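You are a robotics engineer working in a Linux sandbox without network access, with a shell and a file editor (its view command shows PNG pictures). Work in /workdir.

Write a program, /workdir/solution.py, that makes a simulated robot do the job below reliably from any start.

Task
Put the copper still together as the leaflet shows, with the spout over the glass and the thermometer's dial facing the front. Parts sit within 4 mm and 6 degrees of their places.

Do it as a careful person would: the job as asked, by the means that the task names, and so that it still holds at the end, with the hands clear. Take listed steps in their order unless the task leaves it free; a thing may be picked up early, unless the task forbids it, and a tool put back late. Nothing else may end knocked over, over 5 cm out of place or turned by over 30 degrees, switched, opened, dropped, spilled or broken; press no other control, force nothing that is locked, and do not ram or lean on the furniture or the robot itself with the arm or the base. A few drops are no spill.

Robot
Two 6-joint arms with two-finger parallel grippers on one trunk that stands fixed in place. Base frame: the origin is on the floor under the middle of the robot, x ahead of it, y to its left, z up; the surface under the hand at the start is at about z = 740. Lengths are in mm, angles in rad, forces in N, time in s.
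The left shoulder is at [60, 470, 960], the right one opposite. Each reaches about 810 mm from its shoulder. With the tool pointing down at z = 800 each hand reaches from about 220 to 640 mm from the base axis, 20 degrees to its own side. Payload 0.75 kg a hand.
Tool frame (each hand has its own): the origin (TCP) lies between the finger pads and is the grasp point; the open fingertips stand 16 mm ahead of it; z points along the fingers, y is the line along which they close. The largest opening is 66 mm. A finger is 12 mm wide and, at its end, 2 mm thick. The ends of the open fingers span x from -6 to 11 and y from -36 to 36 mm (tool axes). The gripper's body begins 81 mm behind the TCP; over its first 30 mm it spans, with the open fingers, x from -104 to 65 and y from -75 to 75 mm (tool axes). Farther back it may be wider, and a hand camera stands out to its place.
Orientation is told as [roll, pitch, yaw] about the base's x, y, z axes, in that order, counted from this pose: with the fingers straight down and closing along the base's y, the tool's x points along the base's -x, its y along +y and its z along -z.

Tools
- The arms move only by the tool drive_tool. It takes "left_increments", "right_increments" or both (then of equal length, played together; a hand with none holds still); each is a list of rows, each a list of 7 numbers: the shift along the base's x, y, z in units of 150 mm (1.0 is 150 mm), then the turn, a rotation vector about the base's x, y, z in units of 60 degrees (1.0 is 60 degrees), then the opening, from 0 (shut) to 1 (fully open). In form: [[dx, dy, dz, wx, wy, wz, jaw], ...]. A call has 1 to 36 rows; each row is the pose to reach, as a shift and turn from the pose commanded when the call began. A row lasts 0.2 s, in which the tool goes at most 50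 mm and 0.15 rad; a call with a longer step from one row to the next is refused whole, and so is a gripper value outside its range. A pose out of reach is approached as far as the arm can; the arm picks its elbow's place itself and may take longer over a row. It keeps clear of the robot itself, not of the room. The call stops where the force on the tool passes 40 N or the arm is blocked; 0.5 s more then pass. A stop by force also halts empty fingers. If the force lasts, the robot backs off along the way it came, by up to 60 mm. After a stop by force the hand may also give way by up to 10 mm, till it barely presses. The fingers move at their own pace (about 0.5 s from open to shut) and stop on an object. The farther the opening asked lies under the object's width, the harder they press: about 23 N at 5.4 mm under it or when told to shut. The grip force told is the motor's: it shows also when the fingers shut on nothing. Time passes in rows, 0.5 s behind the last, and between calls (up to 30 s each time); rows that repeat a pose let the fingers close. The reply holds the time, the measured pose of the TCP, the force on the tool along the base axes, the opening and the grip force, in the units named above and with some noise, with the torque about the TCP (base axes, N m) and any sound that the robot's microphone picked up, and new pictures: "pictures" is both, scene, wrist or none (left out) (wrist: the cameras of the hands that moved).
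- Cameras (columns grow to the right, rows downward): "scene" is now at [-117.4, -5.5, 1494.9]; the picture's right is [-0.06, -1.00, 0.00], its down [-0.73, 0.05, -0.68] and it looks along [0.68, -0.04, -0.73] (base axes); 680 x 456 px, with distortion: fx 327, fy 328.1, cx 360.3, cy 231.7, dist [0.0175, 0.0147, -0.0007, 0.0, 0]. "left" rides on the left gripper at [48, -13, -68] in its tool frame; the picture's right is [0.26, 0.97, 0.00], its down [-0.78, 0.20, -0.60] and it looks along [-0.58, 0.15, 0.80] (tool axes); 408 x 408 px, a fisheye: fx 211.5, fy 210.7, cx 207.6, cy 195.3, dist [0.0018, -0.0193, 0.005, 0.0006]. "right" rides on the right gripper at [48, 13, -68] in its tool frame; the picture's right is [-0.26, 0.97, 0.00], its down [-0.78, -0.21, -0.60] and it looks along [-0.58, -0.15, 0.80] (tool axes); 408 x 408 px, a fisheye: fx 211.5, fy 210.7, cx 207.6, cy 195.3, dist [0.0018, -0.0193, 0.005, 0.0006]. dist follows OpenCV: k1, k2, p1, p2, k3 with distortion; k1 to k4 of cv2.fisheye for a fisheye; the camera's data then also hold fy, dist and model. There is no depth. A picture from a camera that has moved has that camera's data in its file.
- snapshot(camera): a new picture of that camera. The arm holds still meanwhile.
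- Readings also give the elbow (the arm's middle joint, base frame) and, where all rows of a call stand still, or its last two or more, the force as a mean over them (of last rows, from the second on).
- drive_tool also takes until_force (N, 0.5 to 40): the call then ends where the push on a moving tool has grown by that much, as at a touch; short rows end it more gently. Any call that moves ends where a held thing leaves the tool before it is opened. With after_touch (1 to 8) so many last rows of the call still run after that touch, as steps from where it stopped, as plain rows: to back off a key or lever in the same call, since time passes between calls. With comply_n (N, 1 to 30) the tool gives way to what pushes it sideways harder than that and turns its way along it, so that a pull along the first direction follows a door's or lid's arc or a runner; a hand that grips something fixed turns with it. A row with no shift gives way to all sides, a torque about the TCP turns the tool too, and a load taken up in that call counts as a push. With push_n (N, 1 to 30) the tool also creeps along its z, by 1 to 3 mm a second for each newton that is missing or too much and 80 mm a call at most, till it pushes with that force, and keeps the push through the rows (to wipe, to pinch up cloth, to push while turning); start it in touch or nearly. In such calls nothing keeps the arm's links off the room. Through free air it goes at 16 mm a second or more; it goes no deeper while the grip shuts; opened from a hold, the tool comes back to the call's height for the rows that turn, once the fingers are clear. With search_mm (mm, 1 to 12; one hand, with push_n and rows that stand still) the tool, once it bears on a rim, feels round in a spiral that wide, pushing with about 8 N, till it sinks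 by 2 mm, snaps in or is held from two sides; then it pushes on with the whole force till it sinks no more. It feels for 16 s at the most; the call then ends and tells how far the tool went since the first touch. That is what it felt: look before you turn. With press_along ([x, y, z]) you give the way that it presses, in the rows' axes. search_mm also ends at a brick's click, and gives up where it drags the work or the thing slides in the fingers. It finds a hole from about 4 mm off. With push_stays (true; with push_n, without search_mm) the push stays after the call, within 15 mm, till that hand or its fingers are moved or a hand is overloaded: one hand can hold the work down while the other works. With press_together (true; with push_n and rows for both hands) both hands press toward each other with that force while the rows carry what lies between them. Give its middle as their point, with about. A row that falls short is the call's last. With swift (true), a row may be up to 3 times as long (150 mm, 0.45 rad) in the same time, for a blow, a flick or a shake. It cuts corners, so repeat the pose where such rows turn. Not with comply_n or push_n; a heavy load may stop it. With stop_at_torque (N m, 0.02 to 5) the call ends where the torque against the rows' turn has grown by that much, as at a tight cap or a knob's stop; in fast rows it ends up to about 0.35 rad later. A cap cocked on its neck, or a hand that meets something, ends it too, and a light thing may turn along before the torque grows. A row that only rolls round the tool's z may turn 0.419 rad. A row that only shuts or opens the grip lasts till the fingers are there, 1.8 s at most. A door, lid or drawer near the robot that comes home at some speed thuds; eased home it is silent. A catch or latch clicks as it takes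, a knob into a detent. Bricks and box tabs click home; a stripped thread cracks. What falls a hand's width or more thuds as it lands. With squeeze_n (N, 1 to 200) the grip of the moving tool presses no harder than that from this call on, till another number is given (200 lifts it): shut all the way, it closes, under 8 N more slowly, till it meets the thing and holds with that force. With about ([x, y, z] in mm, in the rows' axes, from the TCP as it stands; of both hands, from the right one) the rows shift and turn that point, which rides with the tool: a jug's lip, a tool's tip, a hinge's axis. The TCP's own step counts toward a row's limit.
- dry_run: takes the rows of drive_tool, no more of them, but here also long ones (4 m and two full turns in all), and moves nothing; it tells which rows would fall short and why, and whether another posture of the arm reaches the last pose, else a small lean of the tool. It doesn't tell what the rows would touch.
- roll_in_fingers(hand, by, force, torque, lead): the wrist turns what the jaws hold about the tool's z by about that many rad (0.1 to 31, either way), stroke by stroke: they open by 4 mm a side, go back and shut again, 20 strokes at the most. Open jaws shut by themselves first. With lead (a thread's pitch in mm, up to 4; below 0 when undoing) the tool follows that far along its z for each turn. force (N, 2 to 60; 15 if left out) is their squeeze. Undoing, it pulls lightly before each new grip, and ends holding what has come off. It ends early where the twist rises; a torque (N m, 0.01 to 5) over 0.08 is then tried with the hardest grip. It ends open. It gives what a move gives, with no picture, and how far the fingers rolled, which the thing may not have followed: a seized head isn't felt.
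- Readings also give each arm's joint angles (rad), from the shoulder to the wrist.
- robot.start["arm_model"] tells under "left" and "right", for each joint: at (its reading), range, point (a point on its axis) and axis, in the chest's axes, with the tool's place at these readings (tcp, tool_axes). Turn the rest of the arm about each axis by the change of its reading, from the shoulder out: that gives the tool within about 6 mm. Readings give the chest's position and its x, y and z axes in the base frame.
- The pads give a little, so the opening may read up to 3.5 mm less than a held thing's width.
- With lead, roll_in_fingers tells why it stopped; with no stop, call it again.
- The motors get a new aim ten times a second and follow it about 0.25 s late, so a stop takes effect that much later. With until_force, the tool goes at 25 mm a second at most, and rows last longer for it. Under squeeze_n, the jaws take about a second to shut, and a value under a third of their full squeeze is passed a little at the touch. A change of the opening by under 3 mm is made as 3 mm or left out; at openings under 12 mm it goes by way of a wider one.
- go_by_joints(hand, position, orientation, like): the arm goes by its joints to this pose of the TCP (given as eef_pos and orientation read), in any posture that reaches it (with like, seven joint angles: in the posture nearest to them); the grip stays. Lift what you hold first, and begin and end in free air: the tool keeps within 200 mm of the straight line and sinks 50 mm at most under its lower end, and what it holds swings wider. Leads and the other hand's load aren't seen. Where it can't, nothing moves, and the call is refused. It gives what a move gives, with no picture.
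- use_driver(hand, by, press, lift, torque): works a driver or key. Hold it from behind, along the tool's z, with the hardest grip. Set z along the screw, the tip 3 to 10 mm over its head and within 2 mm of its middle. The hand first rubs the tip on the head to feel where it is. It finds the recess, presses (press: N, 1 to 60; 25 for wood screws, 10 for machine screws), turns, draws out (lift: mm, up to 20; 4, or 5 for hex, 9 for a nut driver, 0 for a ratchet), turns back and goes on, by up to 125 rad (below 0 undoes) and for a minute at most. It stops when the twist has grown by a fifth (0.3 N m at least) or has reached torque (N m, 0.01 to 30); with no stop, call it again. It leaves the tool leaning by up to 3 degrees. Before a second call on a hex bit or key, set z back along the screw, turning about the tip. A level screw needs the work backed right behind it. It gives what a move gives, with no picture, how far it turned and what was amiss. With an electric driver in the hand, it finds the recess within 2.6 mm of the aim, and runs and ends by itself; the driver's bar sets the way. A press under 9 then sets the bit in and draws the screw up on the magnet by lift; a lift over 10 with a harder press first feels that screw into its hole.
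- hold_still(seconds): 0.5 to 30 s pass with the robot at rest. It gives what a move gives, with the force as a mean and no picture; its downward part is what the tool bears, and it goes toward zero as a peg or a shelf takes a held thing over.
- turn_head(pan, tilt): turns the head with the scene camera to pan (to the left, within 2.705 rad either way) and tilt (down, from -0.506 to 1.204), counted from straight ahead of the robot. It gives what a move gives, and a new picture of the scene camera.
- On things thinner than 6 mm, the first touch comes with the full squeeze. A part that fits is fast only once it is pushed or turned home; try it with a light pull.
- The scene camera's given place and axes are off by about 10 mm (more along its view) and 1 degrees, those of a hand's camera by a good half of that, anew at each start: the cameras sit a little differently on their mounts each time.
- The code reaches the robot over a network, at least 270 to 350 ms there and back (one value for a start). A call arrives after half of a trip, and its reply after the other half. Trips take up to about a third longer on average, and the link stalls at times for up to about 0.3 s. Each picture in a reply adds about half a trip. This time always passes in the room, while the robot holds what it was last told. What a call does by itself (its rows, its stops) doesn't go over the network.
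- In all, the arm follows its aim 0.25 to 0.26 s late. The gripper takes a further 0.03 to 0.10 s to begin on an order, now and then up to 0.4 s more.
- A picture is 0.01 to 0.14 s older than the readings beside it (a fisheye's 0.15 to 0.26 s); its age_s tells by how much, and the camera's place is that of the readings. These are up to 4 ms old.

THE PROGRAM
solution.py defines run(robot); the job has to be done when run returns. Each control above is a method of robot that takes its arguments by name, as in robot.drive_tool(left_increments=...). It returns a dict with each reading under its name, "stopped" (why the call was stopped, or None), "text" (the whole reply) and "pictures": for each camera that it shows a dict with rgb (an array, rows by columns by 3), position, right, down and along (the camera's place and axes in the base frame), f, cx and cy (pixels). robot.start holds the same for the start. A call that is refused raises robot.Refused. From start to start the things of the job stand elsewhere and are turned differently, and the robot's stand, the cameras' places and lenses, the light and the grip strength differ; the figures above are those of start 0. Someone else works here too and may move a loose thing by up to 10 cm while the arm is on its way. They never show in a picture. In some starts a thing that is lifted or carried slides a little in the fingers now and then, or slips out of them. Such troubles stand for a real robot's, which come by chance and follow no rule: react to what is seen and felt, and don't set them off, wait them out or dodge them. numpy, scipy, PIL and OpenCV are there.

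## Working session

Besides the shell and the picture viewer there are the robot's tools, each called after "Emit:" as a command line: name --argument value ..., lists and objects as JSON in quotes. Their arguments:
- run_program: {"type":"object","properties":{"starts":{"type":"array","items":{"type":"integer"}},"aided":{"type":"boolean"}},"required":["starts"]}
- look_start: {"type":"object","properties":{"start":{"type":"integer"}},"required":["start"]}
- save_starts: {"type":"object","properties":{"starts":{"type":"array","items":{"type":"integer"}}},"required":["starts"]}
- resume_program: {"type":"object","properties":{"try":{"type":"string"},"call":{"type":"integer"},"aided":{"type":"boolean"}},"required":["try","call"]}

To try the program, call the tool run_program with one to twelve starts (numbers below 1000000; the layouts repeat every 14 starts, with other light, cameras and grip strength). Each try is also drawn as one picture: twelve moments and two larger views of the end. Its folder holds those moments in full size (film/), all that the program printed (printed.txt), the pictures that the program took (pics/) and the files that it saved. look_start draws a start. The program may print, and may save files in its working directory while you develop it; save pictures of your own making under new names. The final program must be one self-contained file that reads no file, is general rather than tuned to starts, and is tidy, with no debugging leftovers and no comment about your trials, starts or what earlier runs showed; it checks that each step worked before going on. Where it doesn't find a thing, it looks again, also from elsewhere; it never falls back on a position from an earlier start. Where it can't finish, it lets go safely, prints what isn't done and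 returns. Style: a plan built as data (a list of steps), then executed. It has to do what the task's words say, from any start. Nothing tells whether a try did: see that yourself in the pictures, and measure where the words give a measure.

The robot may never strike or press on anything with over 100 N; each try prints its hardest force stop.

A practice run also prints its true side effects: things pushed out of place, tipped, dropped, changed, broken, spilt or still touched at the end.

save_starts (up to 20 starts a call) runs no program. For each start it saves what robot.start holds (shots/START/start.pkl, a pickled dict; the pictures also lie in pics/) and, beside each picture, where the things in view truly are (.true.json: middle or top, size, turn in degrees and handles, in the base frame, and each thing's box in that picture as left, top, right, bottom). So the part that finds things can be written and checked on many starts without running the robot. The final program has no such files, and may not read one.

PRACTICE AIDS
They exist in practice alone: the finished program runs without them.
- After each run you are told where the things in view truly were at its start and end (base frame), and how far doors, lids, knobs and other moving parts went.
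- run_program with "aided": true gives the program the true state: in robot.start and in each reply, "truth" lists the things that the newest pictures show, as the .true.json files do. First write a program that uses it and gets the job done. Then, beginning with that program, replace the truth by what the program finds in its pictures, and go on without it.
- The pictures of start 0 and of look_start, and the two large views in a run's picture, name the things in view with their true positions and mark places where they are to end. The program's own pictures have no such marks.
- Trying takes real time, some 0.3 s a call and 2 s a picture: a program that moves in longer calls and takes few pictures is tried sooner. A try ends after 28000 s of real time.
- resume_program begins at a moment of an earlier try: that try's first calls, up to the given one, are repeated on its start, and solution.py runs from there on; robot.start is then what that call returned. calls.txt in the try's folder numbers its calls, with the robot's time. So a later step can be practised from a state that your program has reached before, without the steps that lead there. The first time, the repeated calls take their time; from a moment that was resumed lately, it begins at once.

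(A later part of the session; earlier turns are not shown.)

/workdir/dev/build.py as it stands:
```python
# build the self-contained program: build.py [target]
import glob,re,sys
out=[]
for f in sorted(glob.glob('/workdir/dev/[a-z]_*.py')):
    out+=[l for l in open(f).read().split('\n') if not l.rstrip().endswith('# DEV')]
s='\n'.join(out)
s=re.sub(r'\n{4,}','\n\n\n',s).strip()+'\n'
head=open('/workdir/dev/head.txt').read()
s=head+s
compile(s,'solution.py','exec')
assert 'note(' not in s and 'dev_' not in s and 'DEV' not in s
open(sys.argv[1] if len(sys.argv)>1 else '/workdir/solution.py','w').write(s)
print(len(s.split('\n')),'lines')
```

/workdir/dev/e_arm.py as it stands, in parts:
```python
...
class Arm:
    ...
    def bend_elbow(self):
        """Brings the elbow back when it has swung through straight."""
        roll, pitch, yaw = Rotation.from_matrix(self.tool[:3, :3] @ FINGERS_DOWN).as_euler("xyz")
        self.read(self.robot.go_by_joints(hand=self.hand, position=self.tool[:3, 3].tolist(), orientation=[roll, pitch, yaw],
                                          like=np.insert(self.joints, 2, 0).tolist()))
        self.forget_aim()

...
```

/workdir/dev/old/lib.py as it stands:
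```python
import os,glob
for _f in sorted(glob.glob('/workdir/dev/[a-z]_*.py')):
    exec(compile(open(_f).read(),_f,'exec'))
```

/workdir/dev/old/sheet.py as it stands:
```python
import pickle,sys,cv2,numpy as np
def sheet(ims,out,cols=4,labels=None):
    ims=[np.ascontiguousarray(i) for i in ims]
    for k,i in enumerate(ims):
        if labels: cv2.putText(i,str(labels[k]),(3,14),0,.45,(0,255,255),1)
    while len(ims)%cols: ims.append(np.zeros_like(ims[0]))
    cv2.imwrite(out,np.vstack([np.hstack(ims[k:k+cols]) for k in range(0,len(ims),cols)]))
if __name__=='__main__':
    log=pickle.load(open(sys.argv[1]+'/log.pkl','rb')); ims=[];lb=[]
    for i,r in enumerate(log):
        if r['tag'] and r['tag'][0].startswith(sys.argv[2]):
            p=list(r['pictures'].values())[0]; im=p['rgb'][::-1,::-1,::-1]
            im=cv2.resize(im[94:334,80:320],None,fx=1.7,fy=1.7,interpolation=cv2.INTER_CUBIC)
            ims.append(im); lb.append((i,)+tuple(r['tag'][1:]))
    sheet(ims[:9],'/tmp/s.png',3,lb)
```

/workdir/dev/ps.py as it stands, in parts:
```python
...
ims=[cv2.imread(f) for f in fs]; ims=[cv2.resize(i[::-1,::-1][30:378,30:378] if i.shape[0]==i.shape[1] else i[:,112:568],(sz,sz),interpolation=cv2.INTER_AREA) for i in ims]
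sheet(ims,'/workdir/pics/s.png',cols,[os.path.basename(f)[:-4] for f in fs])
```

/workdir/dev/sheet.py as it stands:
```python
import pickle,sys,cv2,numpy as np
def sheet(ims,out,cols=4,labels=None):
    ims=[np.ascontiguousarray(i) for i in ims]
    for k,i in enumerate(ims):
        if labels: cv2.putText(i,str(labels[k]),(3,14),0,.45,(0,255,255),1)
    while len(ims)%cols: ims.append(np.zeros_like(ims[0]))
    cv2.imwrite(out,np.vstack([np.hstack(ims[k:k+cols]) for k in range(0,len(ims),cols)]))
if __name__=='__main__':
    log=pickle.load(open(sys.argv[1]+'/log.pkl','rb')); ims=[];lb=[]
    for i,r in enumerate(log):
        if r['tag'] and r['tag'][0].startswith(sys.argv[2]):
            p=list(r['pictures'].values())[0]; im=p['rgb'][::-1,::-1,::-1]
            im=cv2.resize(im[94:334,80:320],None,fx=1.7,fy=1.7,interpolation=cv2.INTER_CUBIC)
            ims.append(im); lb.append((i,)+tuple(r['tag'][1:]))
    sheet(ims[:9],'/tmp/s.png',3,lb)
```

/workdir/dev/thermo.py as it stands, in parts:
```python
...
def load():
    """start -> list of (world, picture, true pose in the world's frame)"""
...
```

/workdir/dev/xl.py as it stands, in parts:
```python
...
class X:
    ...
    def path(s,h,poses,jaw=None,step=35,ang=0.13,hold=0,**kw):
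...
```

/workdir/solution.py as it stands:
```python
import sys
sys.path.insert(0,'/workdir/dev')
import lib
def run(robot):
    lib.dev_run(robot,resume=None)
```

```bash
cd /workdir; python dev/build.py; head -40 solution.py; python -m pyflakes solution.py 2>&1 | head; awk 'length>150' solution.py | wc -l
```

```text
2526 lines
"""Puts the copper still together as its leaflet shows.

The parts are found by fitting models of their shapes to the edges in the pictures. One Kalman filter keeps the poses
of the parts, the cameras and the arms' errors. PLAN, at the end of the file, lists the steps; each is tried until the
pictures show that it is done.
"""

import collections
import functools
import itertools

import cv2
import numpy as np
from scipy.interpolate import CubicSpline
from scipy.ndimage import distance_transform_edt
from scipy.spatial import ConvexHull
from scipy.spatial.transform import Rotation

DEG = np.pi / 180
UP = np.array([0.0, 0.0, 1.0])
TABLE_Z = 740.0
HANDS = ("left", "right")


# ---------------------------------------------------------------- rigid motions


def unit(v):
    v = np.asarray(v, float)
    return v / (np.linalg.norm(v, axis=-1, keepdims=True) + 1e-12)


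def around(angle, radius=1.0, z=0.0):
    return np.array([radius * np.cos(angle), radius * np.sin(angle), z])


def rot_x(a):
    c, s = np.cos(a), np.sin(a)
    return np.array([[1, 0, 0], [0, c, -s], [0, s, c]])

python3.13: No module named pyflakes
1
```

Emit:
run_program --starts '[181,182,183,184,185,186,187,188,189,190,191,192]' --aided false

```text
start 181: the program ran to its end; ended at 914 s after 380 calls; force stops 0; side effects: none; picture: runs/034_start181/film.png
truly, at the start (base frame, mm): still base middle [346.0, -73.0, 779.0], turned -98.0 degrees; spirit burner middle [652.0, -91.0, 758.0], turned 1.0 degrees; iron trivet middle [618.0, 169.0, 769.0], turned -124.0 degrees; copper pot middle [329.0, 238.0, 784.0], turned -24.0 degrees; onion head middle [513.0, 339.0, 779.0], turned 95.0 degrees; tasting glass middle [457.0, -424.0, 764.0], turned -114.0 degrees; cooling bucket middle [311.0, -387.0, 792.0], turned 17.0 degrees; swan neck pipe middle [654.0, -253.0, 799.0], turned -104.0 degrees; dial thermometer middle [626.0, -415.0, 766.0], turned -131.0 degrees
truly, at the end (base frame, mm): still base middle [346.0, -72.0, 779.0], turned -98.0 degrees; iron trivet middle [362.0, 12.0, 777.0], turned -98.0 degrees; copper pot middle [359.0, 10.0, 842.0], turned 82.0 degrees; onion head middle [359.0, 11.0, 913.0], turned 32.0 degrees; tasting glass middle [328.0, -202.0, 780.0], turned -36.0 degrees; cooling bucket middle [334.0, -148.0, 864.0], turned -98.0 degrees; swan neck pipe middle [348.0, -57.0, 951.0], turned -99.0 degrees; dial thermometer middle [355.0, -18.0, 1011.0], turned -97.0 degrees
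While trying to put the burner in its place: the burner has slipped out of the fingers

start 182: the program ran to its end; ended at 1095 s after 444 calls; force stops 0; side effects: none; picture: runs/034_start182/film.png
truly, at the start (base frame, mm): still base middle [359.0, -82.0, 779.0], turned 87.0 degrees; spirit burner middle [326.0, 295.0, 758.0], turned 93.0 degrees; iron trivet middle [711.0, 192.0, 769.0], turned -51.0 degrees; copper pot middle [454.0, 178.0, 784.0], turned 4.0 degrees; onion head middle [617.0, 353.0, 779.0], turned -132.0 degrees; tasting glass middle [383.0, -504.0, 764.0], turned 141.0 degrees; cooling bucket middle [442.0, -356.0, 792.0], turned -63.0 degrees; swan neck pipe middle [643.0, -277.0, 799.0], turned -85.0 degrees; dial thermometer middle [799.0, -394.0, 753.0], turned 160.0 degrees
truly, at the end (base frame, mm): still base middle [359.0, -82.0, 779.0], turned 87.0 degrees; spirit burner middle [355.0, -167.0, 774.0], turned 148.0 degrees; iron trivet middle [351.0, -167.0, 777.0], turned 86.0 degrees; copper pot middle [355.0, -167.0, 842.0], turned -94.0 degrees; onion head middle [356.0, -166.0, 913.0], turned 85.0 degrees; tasting glass middle [368.0, 50.0, 780.0], turned 17.0 degrees; cooling bucket middle [364.0, -6.0, 864.0], turned 87.0 degrees; swan neck pipe middle [361.0, -96.0, 951.0], turned 87.0 degrees; dial thermometer middle [359.0, -136.0, 1011.0], turned 86.0 degrees

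start 183: the program ran to its end; ended at 1721 s after 560 calls; force stops 0; side effects: none; picture: runs/034_start183/film.png
truly, at the start (base frame, mm): still base middle [458.0, 39.0, 779.0], turned -27.0 degrees; spirit burner middle [593.0, 364.0, 758.0], turned 80.0 degrees; iron trivet middle [751.0, 336.0, 769.0], turned -134.0 degrees; copper pot middle [462.0, 324.0, 784.0], turned -177.0 degrees; onion head middle [564.0, 474.0, 779.0], turned -2.0 degrees; tasting glass middle [419.0, -256.0, 764.0], turned -95.0 degrees; cooling bucket middle [747.0, -346.0, 792.0], turned -67.0 degrees; swan neck pipe middle [614.0, -245.0, 799.0], turned -92.0 degrees; dial thermometer middle [609.0, -367.0, 778.0], turned -92.0 degrees; pipe holder middle [613.0, -273.0, 770.0], turned -92.0 degrees
truly, at the end (base frame, mm): still base middle [458.0, 39.0, 779.0], turned -27.0 degrees; iron trivet middle [383.0, 76.0, 777.0], turned -147.0 degrees; copper pot middle [381.0, 78.0, 842.0], turned -27.0 degrees; onion head middle [381.0, 77.0, 913.0], turned 82.0 degrees; tasting glass middle [575.0, -22.0, 780.0], turned 133.0 degrees; cooling bucket middle [525.0, 5.0, 864.0], turned -27.0 degrees; swan neck pipe middle [443.0, 45.0, 951.0], turned -27.0 degrees; dial thermometer middle [408.0, 63.0, 1011.0], turned -27.0 degrees
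While trying to put the thermometer in its place: the thermometer doesn't go into its place

start 184: the program ran to its end; ended at 970 s after 386 calls; force stops 0; side effects: none; picture: runs/034_start184/film.png
truly, at the start (base frame, mm): still base middle [452.0, -56.0, 779.0], turned 0.0 degrees; spirit burner middle [623.0, 147.0, 758.0], turned 140.0 degrees; iron trivet middle [526.0, 309.0, 769.0], turned 143.0 degrees; copper pot middle [322.0, 326.0, 784.0], turned -116.0 degrees; onion head middle [725.0, 322.0, 779.0], turned -59.0 degrees; tasting glass middle [404.0, -383.0, 764.0], turned -124.0 degrees; cooling bucket middle [445.0, -262.0, 792.0], turned 70.0 degrees; swan neck pipe middle [635.0, -257.0, 799.0], turned -80.0 degrees; dial thermometer middle [706.0, -367.0, 766.0], turned -138.0 degrees; pipe holder middle [640.0, -284.0, 770.0], turned -80.0 degrees
truly, at the end (base frame, mm): still base middle [452.0, -56.0, 779.0], turned 0.0 degrees; iron trivet middle [364.0, -58.0, 777.0], turned 120.0 degrees; copper pot middle [366.0, -56.0, 842.0], turned -1.0 degrees; onion head middle [367.0, -57.0, 913.0], turned -87.0 degrees; tasting glass middle [583.0, -55.0, 780.0], turned 148.0 degrees; cooling bucket middle [527.0, -54.0, 864.0], turned 0.0 degrees; swan neck pipe middle [436.0, -56.0, 951.0], turned 1.0 degrees; dial thermometer middle [396.0, -56.0, 1011.0], turned 1.0 degrees

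start 185: the program ran to its end; ended at 951 s after 350 calls; force stops 0; side effects: none; picture: runs/034_start185/film.png
truly, at the start (base frame, mm): still base middle [481.0, 89.0, 779.0], turned 161.0 degrees; spirit burner middle [552.0, 271.0, 758.0], turned -162.0 degrees; iron trivet middle [581.0, 391.0, 769.0], turned 95.0 degrees; copper pot middle [315.0, 359.0, 784.0], turned -61.0 degrees; onion head middle [756.0, 501.0, 779.0], turned 84.0 degrees; tasting glass middle [500.0, -302.0, 764.0], turned -58.0 degrees; cooling bucket middle [457.0, -133.0, 792.0], turned 96.0 degrees; swan neck pipe middle [613.0, -203.0, 799.0], turned -93.0 degrees; dial thermometer middle [597.0, -479.0, 753.0], turned 87.0 degrees; pipe holder middle [612.0, -230.0, 770.0], turned -93.0 degrees
truly, at the end (base frame, mm): still base middle [481.0, 88.0, 779.0], turned 161.0 degrees; spirit burner middle [561.0, 61.0, 774.0], turned 82.0 degrees; iron trivet middle [561.0, 56.0, 777.0], turned 161.0 degrees; copper pot middle [562.0, 59.0, 842.0], turned 161.0 degrees; onion head middle [562.0, 59.0, 913.0], turned 50.0 degrees; tasting glass middle [357.0, 132.0, 780.0], turned -177.0 degrees; cooling bucket middle [410.0, 112.0, 864.0], turned 162.0 degrees; swan neck pipe middle [496.0, 82.0, 951.0], turned 160.0 degrees; dial thermometer middle [533.0, 69.0, 1011.0], turned 161.0 degrees
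While trying to put the pot in its place: the pot has slipped out of the fingers

start 186: the program ran to its end; ended at 1387 s after 543 calls; force stops 0; side effects: none; picture: runs/034_start186/film.png
truly, at the start (base frame, mm): still base middle [446.0, -23.0, 779.0], turned 174.0 degrees; spirit burner middle [780.0, 299.0, 758.0], turned -91.0 degrees; iron trivet middle [656.0, 232.0, 769.0], turned -97.0 degrees; copper pot middle [482.0, 225.0, 784.0], turned -13.0 degrees; onion head middle [517.0, 395.0, 779.0], turned -128.0 degrees; tasting glass middle [539.0, -379.0, 764.0], turned -66.0 degrees; cooling bucket middle [516.0, -263.0, 792.0], turned 109.0 degrees; swan neck pipe middle [657.0, -292.0, 799.0], turned -92.0 degrees; dial thermometer middle [610.0, -480.0, 746.0], turned -95.0 degrees
truly, at the end (base frame, mm): still base middle [446.0, -23.0, 779.0], turned 174.0 degrees; spirit burner middle [531.0, -32.0, 774.0], turned -153.0 degrees; iron trivet middle [532.0, -29.0, 777.0], turned -66.0 degrees; copper pot middle [531.0, -32.0, 842.0], turned -5.0 degrees; onion head middle [530.0, -33.0, 913.0], turned -64.0 degrees; tasting glass middle [315.0, -10.0, 780.0], turned 180.0 degrees; cooling bucket middle [370.0, -15.0, 864.0], turned 173.0 degrees; swan neck pipe middle [459.0, -26.0, 951.0], turned 174.0 degrees; dial thermometer middle [499.0, -30.0, 1011.0], turned 175.0 degrees
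While trying to put the burner in its place: the burner isn't where it was

start 187: the program ran to its end; ended at 787 s after 321 calls; force stops 0; side effects: none; picture: runs/034_start187/film.png
truly, at the start (base frame, mm): still base middle [338.0, 20.0, 779.0], turned 90.0 degrees; spirit burner middle [432.0, 481.0, 758.0], turned -16.0 degrees; iron trivet middle [646.0, 229.0, 769.0], turned -7.0 degrees; copper pot middle [457.0, 272.0, 784.0], turned -2.0 degrees; onion head middle [630.0, 454.0, 779.0], turned 133.0 degrees; tasting glass middle [457.0, -381.0, 764.0], turned 151.0 degrees; cooling bucket middle [348.0, -241.0, 792.0], turned 67.0 degrees; swan neck pipe middle [629.0, -219.0, 799.0], turned -72.0 degrees; dial thermometer middle [667.0, -335.0, 778.0], turned -72.0 degrees; pipe holder middle [638.0, -245.0, 770.0], turned -72.0 degrees
truly, at the end (base frame, mm): still base middle [338.0, 20.0, 779.0], turned 90.0 degrees; spirit burner middle [338.0, -64.0, 774.0], turned -107.0 degrees; iron trivet middle [338.0, -61.0, 777.0], turned -30.0 degrees; copper pot middle [337.0, -65.0, 842.0], turned -90.0 degrees; onion head middle [338.0, -64.0, 913.0], turned 13.0 degrees; tasting glass middle [340.0, 151.0, 780.0], turned 71.0 degrees; cooling bucket middle [338.0, 96.0, 864.0], turned 88.0 degrees; swan neck pipe middle [337.0, 7.0, 951.0], turned 90.0 degrees; dial thermometer middle [337.0, -33.0, 1011.0], turned 89.0 degrees

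start 188: the program ran to its end; ended at 1132 s after 433 calls; force stops 0; side effects: none; picture: runs/034_start188/film.png
truly, at the start (base frame, mm): still base middle [436.0, 13.0, 779.0], turned 10.0 degrees; spirit burner middle [558.0, 316.0, 758.0], turned 149.0 degrees; iron trivet middle [679.0, 275.0, 769.0], turned 157.0 degrees; copper pot middle [414.0, 222.0, 784.0], turned 88.0 degrees; onion head middle [626.0, 456.0, 779.0], turned 145.0 degrees; tasting glass middle [416.0, -419.0, 764.0], turned -170.0 degrees; cooling bucket middle [408.0, -232.0, 792.0], turned 101.0 degrees; swan neck pipe middle [622.0, -255.0, 799.0], turned -86.0 degrees; dial thermometer middle [792.0, -389.0, 753.0], turned 178.0 degrees; pipe holder middle [624.0, -283.0, 770.0], turned -86.0 degrees
truly, at the end (base frame, mm): still base middle [436.0, 13.0, 779.0], turned 10.0 degrees; iron trivet middle [352.0, -2.0, 777.0], turned 130.0 degrees; copper pot middle [352.0, 1.0, 842.0], turned -170.0 degrees; onion head middle [352.0, 2.0, 913.0], turned 165.0 degrees; tasting glass middle [566.0, 36.0, 780.0], turned 95.0 degrees; cooling bucket middle [511.0, 26.0, 864.0], turned 9.0 degrees; swan neck pipe middle [421.0, 12.0, 951.0], turned 9.0 degrees; dial thermometer middle [381.0, 6.0, 1011.0], turned 11.0 degrees

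start 189: the program ran to its end; ended at 1300 s after 537 calls; force stops 0; side effects: none; picture: runs/034_start189/film.png
truly, at the start (base frame, mm): still base middle [423.0, -60.0, 779.0], turned -160.0 degrees; spirit burner middle [532.0, 132.0, 758.0], turned 132.0 degrees; iron trivet middle [651.0, 236.0, 769.0], turned -66.0 degrees; copper pot middle [407.0, 306.0, 784.0], turned 17.0 degrees; onion head middle [737.0, 382.0, 779.0], turned -173.0 degrees; tasting glass middle [471.0, -509.0, 764.0], turned -43.0 degrees; cooling bucket middle [493.0, -321.0, 792.0], turned 8.0 degrees; swan neck pipe middle [670.0, -310.0, 799.0], turned -108.0 degrees; dial thermometer middle [633.0, -477.0, 746.0], turned -32.0 degrees
truly, at the end (base frame, mm): still base middle [423.0, -60.0, 779.0], turned -160.0 degrees; spirit burner middle [503.0, -32.0, 774.0], turned 62.0 degrees; iron trivet middle [505.0, -28.0, 777.0], turned -40.0 degrees; copper pot middle [504.0, -32.0, 842.0], turned 21.0 degrees; onion head middle [504.0, -32.0, 913.0], turned 157.0 degrees; tasting glass middle [301.0, -105.0, 780.0], turned -34.0 degrees; cooling bucket middle [353.0, -86.0, 864.0], turned -159.0 degrees; swan neck pipe middle [438.0, -56.0, 951.0], turned -161.0 degrees; dial thermometer middle [477.0, -43.0, 1011.0], turned -160.0 degrees
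While trying to put the burner in its place: the burner isn't where it was
While trying to put the pot in its place: the pot has slipped out of the fingers
While trying to put the pipe in its place: the pipe has slid in the fingers

start 190: the program ran to its end; ended at 684 s after 278 calls; force stops 0; side effects: none; picture: runs/034_start190/film.png
truly, at the start (base frame, mm): still base middle [377.0, 28.0, 779.0], turned -2.0 degrees; spirit burner middle [432.0, 461.0, 758.0], turned -178.0 degrees; iron trivet middle [679.0, 289.0, 769.0], turned 89.0 degrees; copper pot middle [440.0, 310.0, 784.0], turned -10.0 degrees; onion head middle [649.0, 513.0, 779.0], turned -146.0 degrees; tasting glass middle [544.0, -252.0, 764.0], turned -9.0 degrees; cooling bucket middle [484.0, -152.0, 792.0], turned -5.0 degrees; swan neck pipe middle [650.0, -186.0, 799.0], turned -91.0 degrees; dial thermometer middle [642.0, -344.0, 766.0], turned -40.0 degrees; pipe holder middle [650.0, -213.0, 770.0], turned -91.0 degrees
truly, at the end (base frame, mm): still base middle [377.0, 28.0, 779.0], turned -2.0 degrees; iron trivet middle [292.0, 33.0, 777.0], turned -1.0 degrees; copper pot middle [292.0, 29.0, 842.0], turned -2.0 degrees; onion head middle [293.0, 29.0, 913.0], turned -124.0 degrees; tasting glass middle [509.0, 24.0, 780.0], turned -86.0 degrees; cooling bucket middle [453.0, 26.0, 864.0], turned -3.0 degrees; swan neck pipe middle [362.0, 27.0, 951.0], turned 0.0 degrees; dial thermometer middle [322.0, 28.0, 1011.0], turned 1.0 degrees

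start 191: the program ran to its end; ended at 950 s after 384 calls; force stops 0; side effects: none; picture: runs/034_start191/film.png
truly, at the start (base frame, mm): still base middle [451.0, -3.0, 779.0], turned -151.0 degrees; spirit burner middle [714.0, 337.0, 758.0], turned -85.0 degrees; iron trivet middle [607.0, 230.0, 769.0], turned 2.0 degrees; copper pot middle [388.0, 275.0, 784.0], turned 6.0 degrees; onion head middle [405.0, 522.0, 779.0], turned -28.0 degrees; tasting glass middle [517.0, -371.0, 764.0], turned -89.0 degrees; cooling bucket middle [323.0, -254.0, 792.0], turned 135.0 degrees; swan neck pipe middle [626.0, -294.0, 799.0], turned -107.0 degrees; dial thermometer middle [642.0, -468.0, 746.0], turned -52.0 degrees; pipe holder middle [618.0, -321.0, 770.0], turned -107.0 degrees
truly, at the end (base frame, mm): still base middle [452.0, -4.0, 779.0], turned -152.0 degrees; iron trivet middle [528.0, 39.0, 777.0], turned -31.0 degrees; copper pot middle [528.0, 36.0, 842.0], turned -152.0 degrees; onion head middle [528.0, 37.0, 913.0], turned 50.0 degrees; tasting glass middle [338.0, -66.0, 780.0], turned 119.0 degrees; cooling bucket middle [386.0, -39.0, 864.0], turned -151.0 degrees; swan neck pipe middle [466.0, 4.0, 951.0], turned -152.0 degrees; dial thermometer middle [502.0, 22.0, 1011.0], turned -152.0 degrees

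start 192: the program ran to its end; ended at 977 s after 398 calls; force stops 0; side effects: none; picture: runs/034_start192/film.png
truly, at the start (base frame, mm): still base middle [470.0, -5.0, 779.0], turned 0.0 degrees; spirit burner middle [348.0, 368.0, 758.0], turned 48.0 degrees; iron trivet middle [646.0, 315.0, 769.0], turned 52.0 degrees; copper pot middle [410.0, 226.0, 784.0], turned 147.0 degrees; onion head middle [618.0, 483.0, 779.0], turned 138.0 degrees; tasting glass middle [515.0, -407.0, 764.0], turned -67.0 degrees; cooling bucket middle [399.0, -285.0, 792.0], turned -12.0 degrees; swan neck pipe middle [594.0, -256.0, 799.0], turned -86.0 degrees; dial thermometer middle [650.0, -432.0, 746.0], turned -5.0 degrees; pipe holder middle [596.0, -283.0, 770.0], turned -86.0 degrees
truly, at the end (base frame, mm): still base middle [470.0, -5.0, 779.0], turned 0.0 degrees; iron trivet middle [385.0, -1.0, 777.0], turned 0.0 degrees; copper pot middle [385.0, -5.0, 842.0], turned 0.0 degrees; onion head middle [386.0, -6.0, 913.0], turned 177.0 degrees; tasting glass middle [602.0, -6.0, 780.0], turned 171.0 degrees; cooling bucket middle [547.0, -6.0, 864.0], turned 0.0 degrees; swan neck pipe middle [456.0, -5.0, 951.0], turned 0.0 degrees; dial thermometer middle [416.0, -5.0, 1011.0], turned 2.0 degrees
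```

```bash
cd /workdir; cp solution.py dev/fallback_034.py.txt; ls runs/034_start181 runs/034_start181/film; cat > dev/meas.py <<'E'
# meas.py: lines "start bx by byaw | x y yaw for burner trivet pot head glass bucket pipe thermometer" ('-' for a hidden part)
import sys,numpy as np
CEN=dict(burner=(0,0),trivet=(0,3.5),pot=(0,0),head=(0,0),glass=(0,0),bucket=(20.5,0),pipe=(0,0),thermometer=(0,0))
AT=dict(burner=-85,trivet=-85,pot=-85,head=-85,glass=131.3,bucket=55.1,pipe=-15,thermometer=-55)
SYM=dict(trivet=120,pot=180,bucket=360,pipe=360,thermometer=360)
R=lambda a:np.array([[np.cos(np.radians(a)),-np.sin(np.radians(a))],[np.sin(np.radians(a)),np.cos(np.radians(a))]])
for l in sys.stdin:
    if not l.strip(): continue
    g=[p.split() for p in l.split('|')]; s,bx,by,ba=map(float,g[0]); out=[]
    for n,p in zip(CEN,g[1:]):
        if p==['-']: out.append(f'{n[:4]}   - '); continue
        x,y,a=map(float,p); d=R(-ba)@(np.array([x,y])-R(a)@CEN[n]-(bx,by))-(AT[n],0)
        out.append(f'{n[:4]} {np.hypot(*d):.1f}'+(f'/{(a-ba+SYM[n]/2)%SYM[n]-SYM[n]/2:+.0f}' if n in SYM else ''))
    print(int(s),' '.join(out))
E
python dev/meas.py <<'E'
181 346 -72 -98|-|362 12 -98|359 10 82|359 11 32|328 -202 -36|334 -148 -98|348 -57 -99|355 -18 -97
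182 359 -82 87|355 -167 148|351 -167 86|355 -167 -94|356 -166 85|368 50 17|364 -6 87|361 -96 87|359 -136 86
183 458 39 -27|-|383 76 -147|381 78 -27|381 77 82|575 -22 133|525 5 -27|443 45 -27|408 63 -27
184 452 -56 0|-|364 -58 120|366 -56 -1|367 -57 -87|583 -55 148|527 -54 0|436 -56 1|396 -56 1
185 481 88 161|561 61 82|561 56 161|562 59 161|562 59 50|357 132 -177|410 112 162|496 82 160|533 69 161
186 446 -23 174|531 -32 -153|532 -29 -66|531 -32 -5|530 -33 -64|315 -10 180|370 -15 173|459 -26 174|499 -30 175
187 338 20 90|338 -64 -107|338 -61 -30|337 -65 -90|338 -64 13|340 151 71|338 96 88|337 7 90|337 -33 89
188 436 13 10|-|352 -2 130|352 1 -170|352 2 165|566 36 95|511 26 9|421 12 9|381 6 11
189 423 -60 -160|503 -32 62|505 -28 -40|504 -32 21|504 -32 157|301 -105 -34|353 -86 -159|438 -56 -161|477 -43 -160
190 377 28 -2|-|292 33 -1|292 29 -2|293 29 -124|509 24 -86|453 26 -3|362 27 0|322 28 1
191 452 -4 -152|-|528 39 -31|528 36 -152|528 37 50|338 -66 119|386 -39 -151|466 4 -152|502 22 -152
192 470 -5 0|-|385 -1 0|385 -5 0|386 -6 177|602 -6 171|547 -6 0|456 -5 0|416 -5 2
E
```

```text
runs/034_start181:
calls.txt
film
film.png
pics
printed.txt
solution.py

runs/034_start181/film:
00_0s.png
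01_37s.png
02_65s.png
03_100s.png
04_166s.png
05_193s.png
06_287s.png
07_378s.png
08_523s.png
09_726s.png
10_807s.png
11_914s.png
181 burn   -  triv 0.8/+0 pot 2.5/+0 head 1.7 glas 0.3 buck 1.9/+0 pipe 0.2/-1 ther 1.4/+1
182 burn 0.5 triv 0.4/-1 pot 0.5/-1 head 1.7 glas 2.3 buck 1.2/+0 pipe 3.0/+0 ther 3.0/-1
183 burn   -  triv 1.8/+0 pot 1.3/+0 head 1.4 glas 1.4 buck 0.5/+0 pipe 1.8/+0 ther 1.4/+0
184 burn   -  triv 0.3/+0 pot 1.0/-1 head 1.0 glas 1.0 buck 2.1/+0 pipe 1.0/+1 ther 1.0/+1
185 burn 0.8 triv 1.3/+0 pot 1.5/+0 head 1.5 glas 1.3 buck 0.7/+1 pipe 1.4/-1 ther 1.1/+0
186 burn 0.5 triv 2.3/+0 pot 0.5/+1 head 1.2 glas 0.8 buck 0.9/-1 pipe 2.4/+0 ther 2.1/+1
187 burn 1.0 triv 2.0/+0 pot 1.0/+0 head 1.0 glas 2.0 buck 0.8/-2 pipe 2.2/+0 ther 2.2/-1
188 burn   -  triv 3.1/+0 pot 2.8/+0 head 3.8 glas 0.7 buck 0.5/-1 pipe 1.6/-1 ther 2.7/+1
189 burn 1.1 triv 0.3/+0 pot 1.6/+1 head 1.6 glas 1.4 buck 0.9/+1 pipe 1.4/-1 ther 2.9/+0
190 burn   -  triv 1.5/+1 pot 2.0/+0 head 2.2 glas 1.0 buck 1.1/-1 pipe 1.5/+2 ther 1.9/+3
191 burn   -  triv 0.9/+1 pot 1.0/+0 head 1.4 glas 2.0 buck 1.0/+1 pipe 1.2/+0 ther 1.4/+0
192 burn   -  triv 0.5/+0 pot 0.0/+0 head 1.4 glas 1.2 buck 1.7/+0 pipe 1.0/+0 ther 1.0/+2
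```

View /workdir/runs/034_start189/film.png

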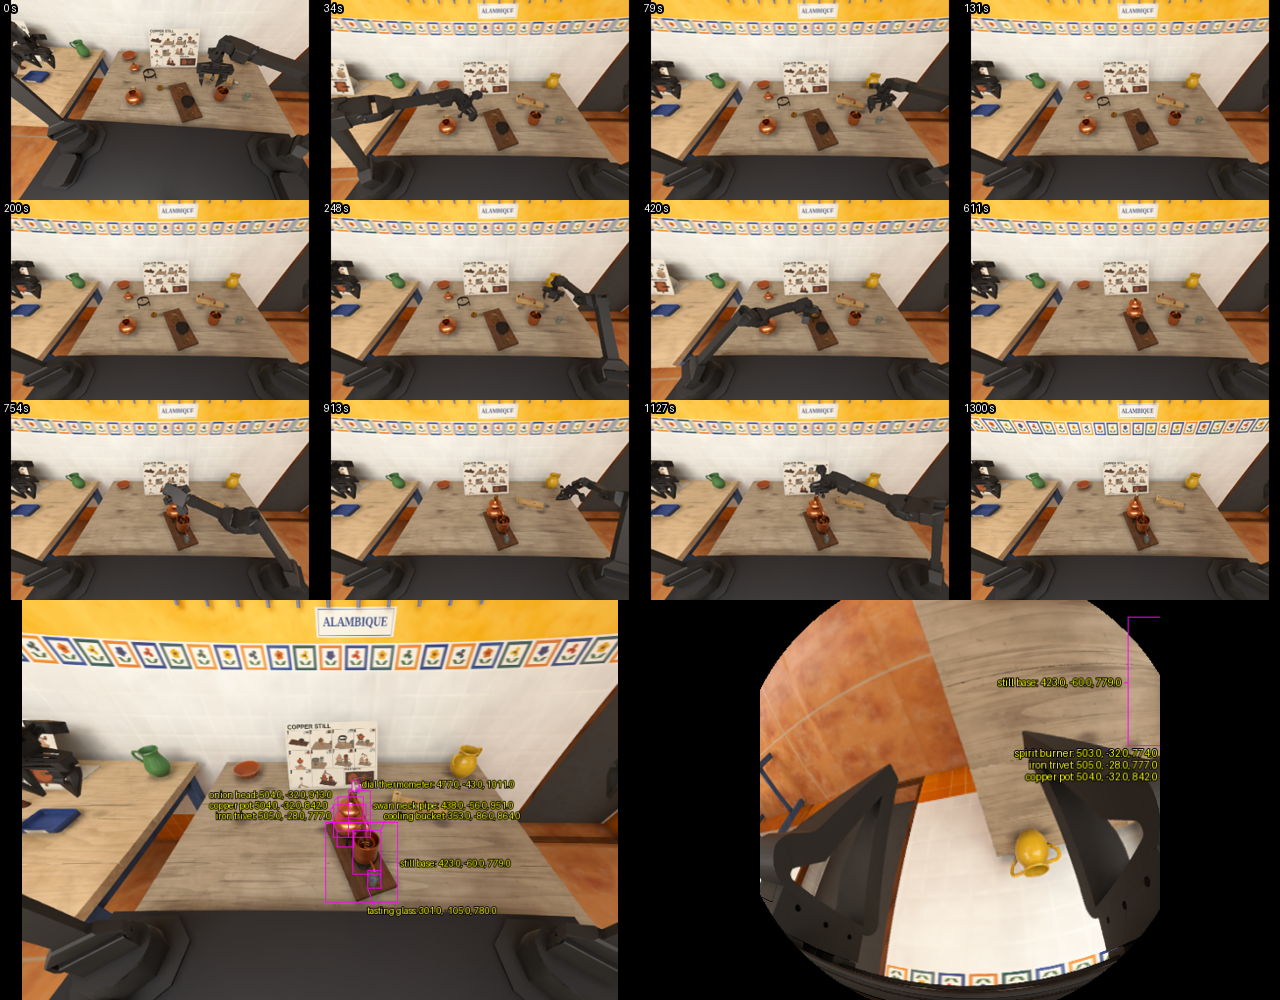

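```bash
cd /workdir/dev; cat ps.py; ls ../runs/034_start181/pics | tail -12; cat > last.py <<'E'
# last.py run starts...: the first inspection view (third last hand picture) of each start
import sys,glob,cv2,numpy as np
ims=[]
for s in sys.argv[2:]:
    fs=[f for f in sorted(glob.glob(f'/workdir/runs/{sys.argv[1]}_start{s}/pics/*.png')) if 'scene' not in f]
    im=cv2.resize(cv2.imread(fs[-3])[::-1,::-1],(480,480),interpolation=cv2.INTER_CUBIC); cv2.putText(im,s,(5,22),0,.7,(0,255,255),2); ims.append(im)
while len(ims)%4: ims.append(ims[0]*0)
cv2.imwrite('/workdir/pics/s.png',np.vstack([np.hstack(ims[k:k+4]) for k in range(0,len(ims),4)]))
E
python last.py 034 181 183 184 188 190 191 192 189
```

```text
# sheet of a run's own pictures: ps.py 024_97 first last [step]  (call numbers)
import sys,cv2,glob,os,numpy as np
from sheet import sheet
d=glob.glob('/workdir/runs/'+sys.argv[1].replace('_','_start'))[0]; a,b=int(sys.argv[2]),int(sys.argv[3]); st=int(sys.argv[4]) if len(sys.argv)>4 else 1
fs=[f for f in sorted(glob.glob(d+'/pics/*.png'),key=lambda f:int(os.path.basename(f).split('_')[0])) if a<=int(os.path.basename(f).split('_')[0])<=b][::st][:20]
k=len(fs); cols=3 if k<=6 else 4 if k<=12 else 5; sz={3:408,4:330,5:280}[cols]
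ims=[cv2.imread(f) for f in fs]; ims=[cv2.resize(i[::-1,::-1][30:378,30:378] if i.shape[0]==i.shape[1] else i[:,112:568],(sz,sz),interpolation=cv2.INTER_AREA) for i in ims]
sheet(ims,'/workdir/pics/s.png',cols,[os.path.basename(f)[:-4] for f in fs])
410_left.json
410_left.png
413_left.json
413_left.png
415_left.json
415_left.png
417_left.json
417_left.png
421_right.json
421_right.png
426_left.json
426_left.png
```

View /workdir/pics/s.png

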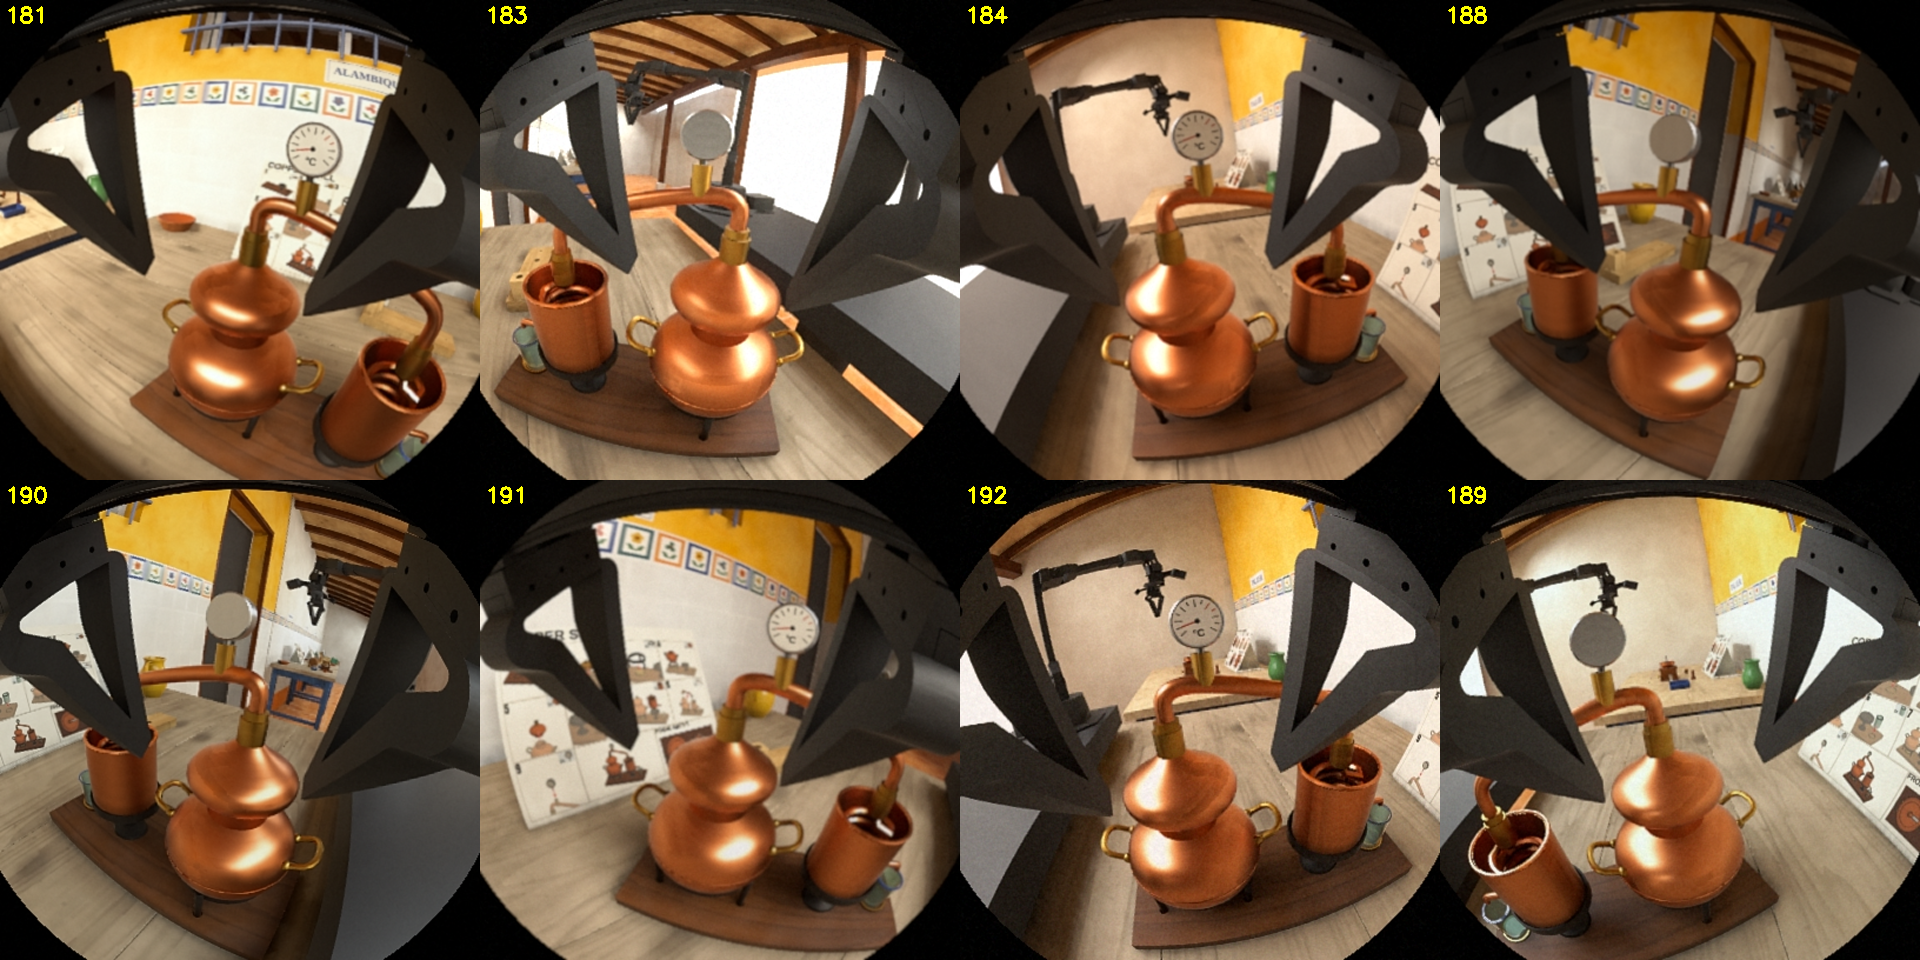

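```bash
cd /workdir/dev; cat ../runs/034_start181/pics/410_left.json | head -c 600; echo; cat > burn.py <<'E'
# burn.py run start:x:y ...: near views of the burner's place (x, y), up to the last in which the trivet is bare
import sys,glob,cv2,json,os,numpy as np
rows=[]
for a in sys.argv[2:]:
    s,x,y=a.split(':'); P=np.array([float(x),float(y),770.]); ims=[]
    for f in sorted(glob.glob(f'/workdir/runs/{sys.argv[1]}_start{s}/pics/*.json'),key=lambda f:int(os.path.basename(f).split('_')[0])):
        if 'scene' in f or 'true' in f: continue
        c=json.load(open(f)); d=P-np.array(c['position']); v=np.array([d@c['right'],d@c['down'],d@c['along']])
        th=np.arctan2(np.hypot(*v[:2]),v[2])
        if np.linalg.norm(d)<200 and th<.6:
            u=np.array([c['cx'],c['cy']])+211*th*v[:2]/np.hypot(*v[:2]); r=int(211*75/np.linalg.norm(d))
            im=cv2.resize(cv2.getRectSubPix(cv2.imread(f[:-4]+'png'),(2*r,2*r),tuple(u))[::-1,::-1],(190,190)); cv2.putText(im,s+' '+os.path.basename(f)[:3],(3,14),0,.5,(0,255,255),1); ims.append(im)
    ims=[ims[int(k)] for k in np.linspace(0,len(ims)-1,9)]; rows.append(np.hstack(ims))
cv2.imwrite('/workdir/pics/s.png',np.vstack(rows))
E
python burn.py 034 181:358:12 183:382:78 184:367:-56 188:352:-2 190:292:31 191:527:36 192:385:-5
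```

```text
{"position": [355.8, 77.2, 1092.3], "right": [0.9872, 0.1056, -0.1191], "down": [0.1525, -0.4121, 0.8983], "along": [0.0458, -0.905, -0.4228], "f": 211.5, "cx": 207.6, "cy": 195.3, "fy": 210.7, "dist": [0.0018, -0.0193, 0.005, 0.0006], "model": "fisheye", "age_s": 0.218}
```

View /workdir/pics/s.png

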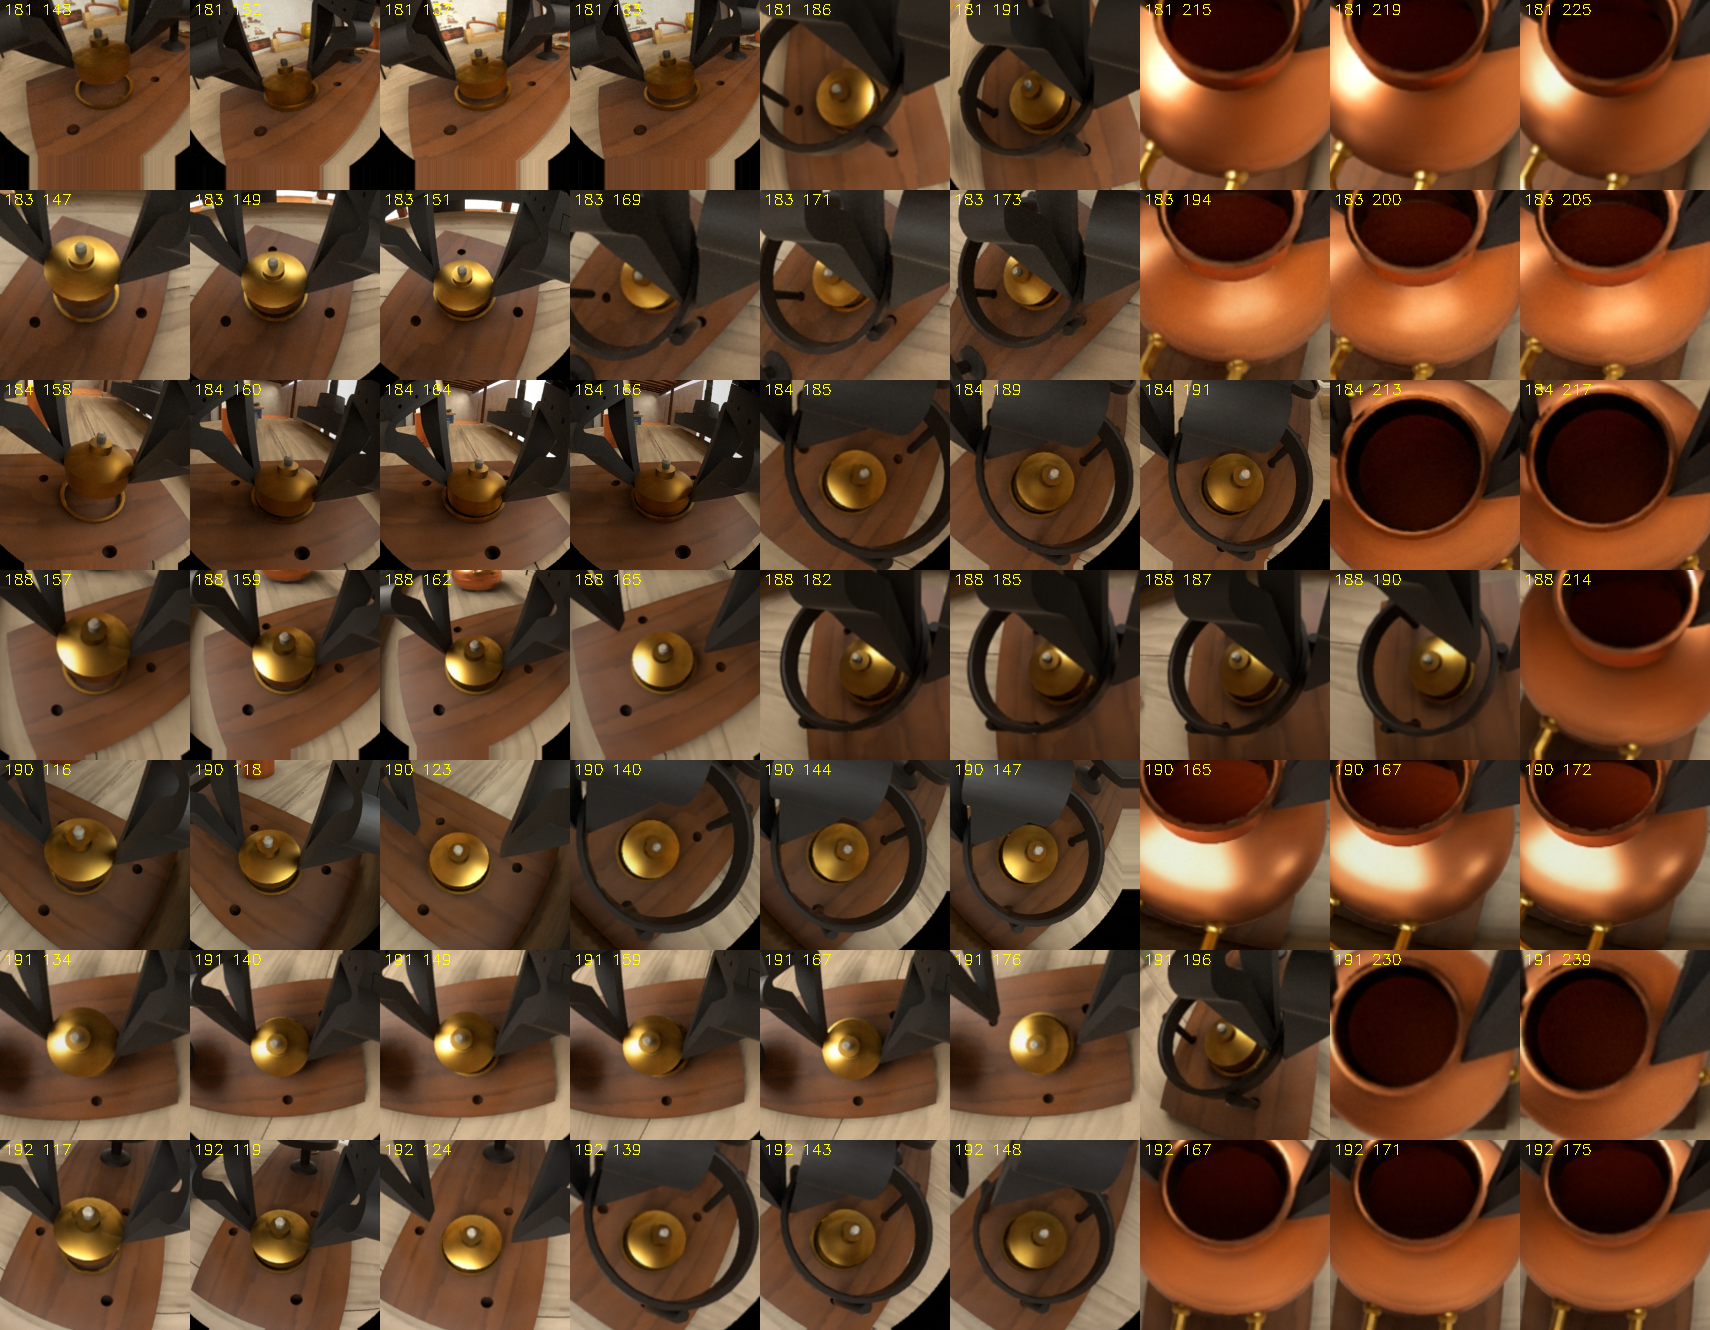

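```bash
cd /workdir/dev; cat > cams.py <<'E'
import sys,glob,json,os
a,b=int(sys.argv[2]),int(sys.argv[3])
print(' '.join(f"{os.path.basename(f)[:-5]}{[round(v) for v in json.load(open(f))['position']]}".replace(' ','') for f in sorted(glob.glob('/workdir/runs/'+sys.argv[1].replace('_','_start')+'/pics/*.json')) if a<=int(os.path.basename(f).split('_')[0])<=b))
E
python cams.py 034_185 140 215; python ps.py 034_185 150 205; cp ../pics/s.png ../pics/s1.png;  python cams.py 034_189 190 300
```

```text
141_left[531,22,912] 143_left[534,23,895] 145_left[535,21,883] 148_left[530,29,918] 153_left[297,334,984] 155_left[303,355,933] 157_left[306,366,908] 162_left[285,389,974] 165_left[414,405,934] 170_left[328,255,947] 172_left[326,276,899] 174_left[325,287,875] 177_left[325,287,910] 181_left[498,94,955] 183_left[496,91,944] 185_left[499,92,932] 187_left[499,92,932] 189_left[499,92,931] 191_left[498,93,933] 193_left[498,93,931] 197_left[488,101,963] 200_left[636,494,919] 202_left[664,492,877] 204_left[678,490,852] 207_left[678,490,883] 212_left[493,96,1022] 214_left[494,96,1003]
190_left[390,307,984] 192_left[471,402,938] 197_left[398,358,979] 199_left[410,333,939] 201_left[417,319,915] 204_left[415,317,949] 207_left[522,-19,996] 210_left[521,-18,979] 212_left[522,-17,983] 214_left[524,-16,970] 216_left[521,-15,970] 218_left[521,-15,970] 220_left[521,-14,970] 222_left[522,-14,970] 224_left[521,-13,970] 226_left[521,-13,969] 229_left[513,5,1000] 234_left[621,447,901] 236_left[650,428,862] 238_left[667,420,840] 241_left[667,418,871] 246_left[463,42,1011] 248_left[462,43,992] 250_left[463,42,977] 252_left[462,43,973] 254_left[462,43,973] 257_left[451,63,1001] 262_right[426,-507,934] 264_right[427,-504,882] 266_right[426,-506,856] 269_right[426,-507,891] 271_right[255,-110,898] 273_right[256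,-110,880] 275_right[257,-110,872] 279_right[259,-109,908] 282_right[502,-289,990] 284_right[501,-288,937] 286_right[501,-288,910] 289_right[501,-287,941] 292_right[353,-118,1013] 295_right[353,-121,992] 297_right[351,-121,990] 299_right[351,-120,993]
```

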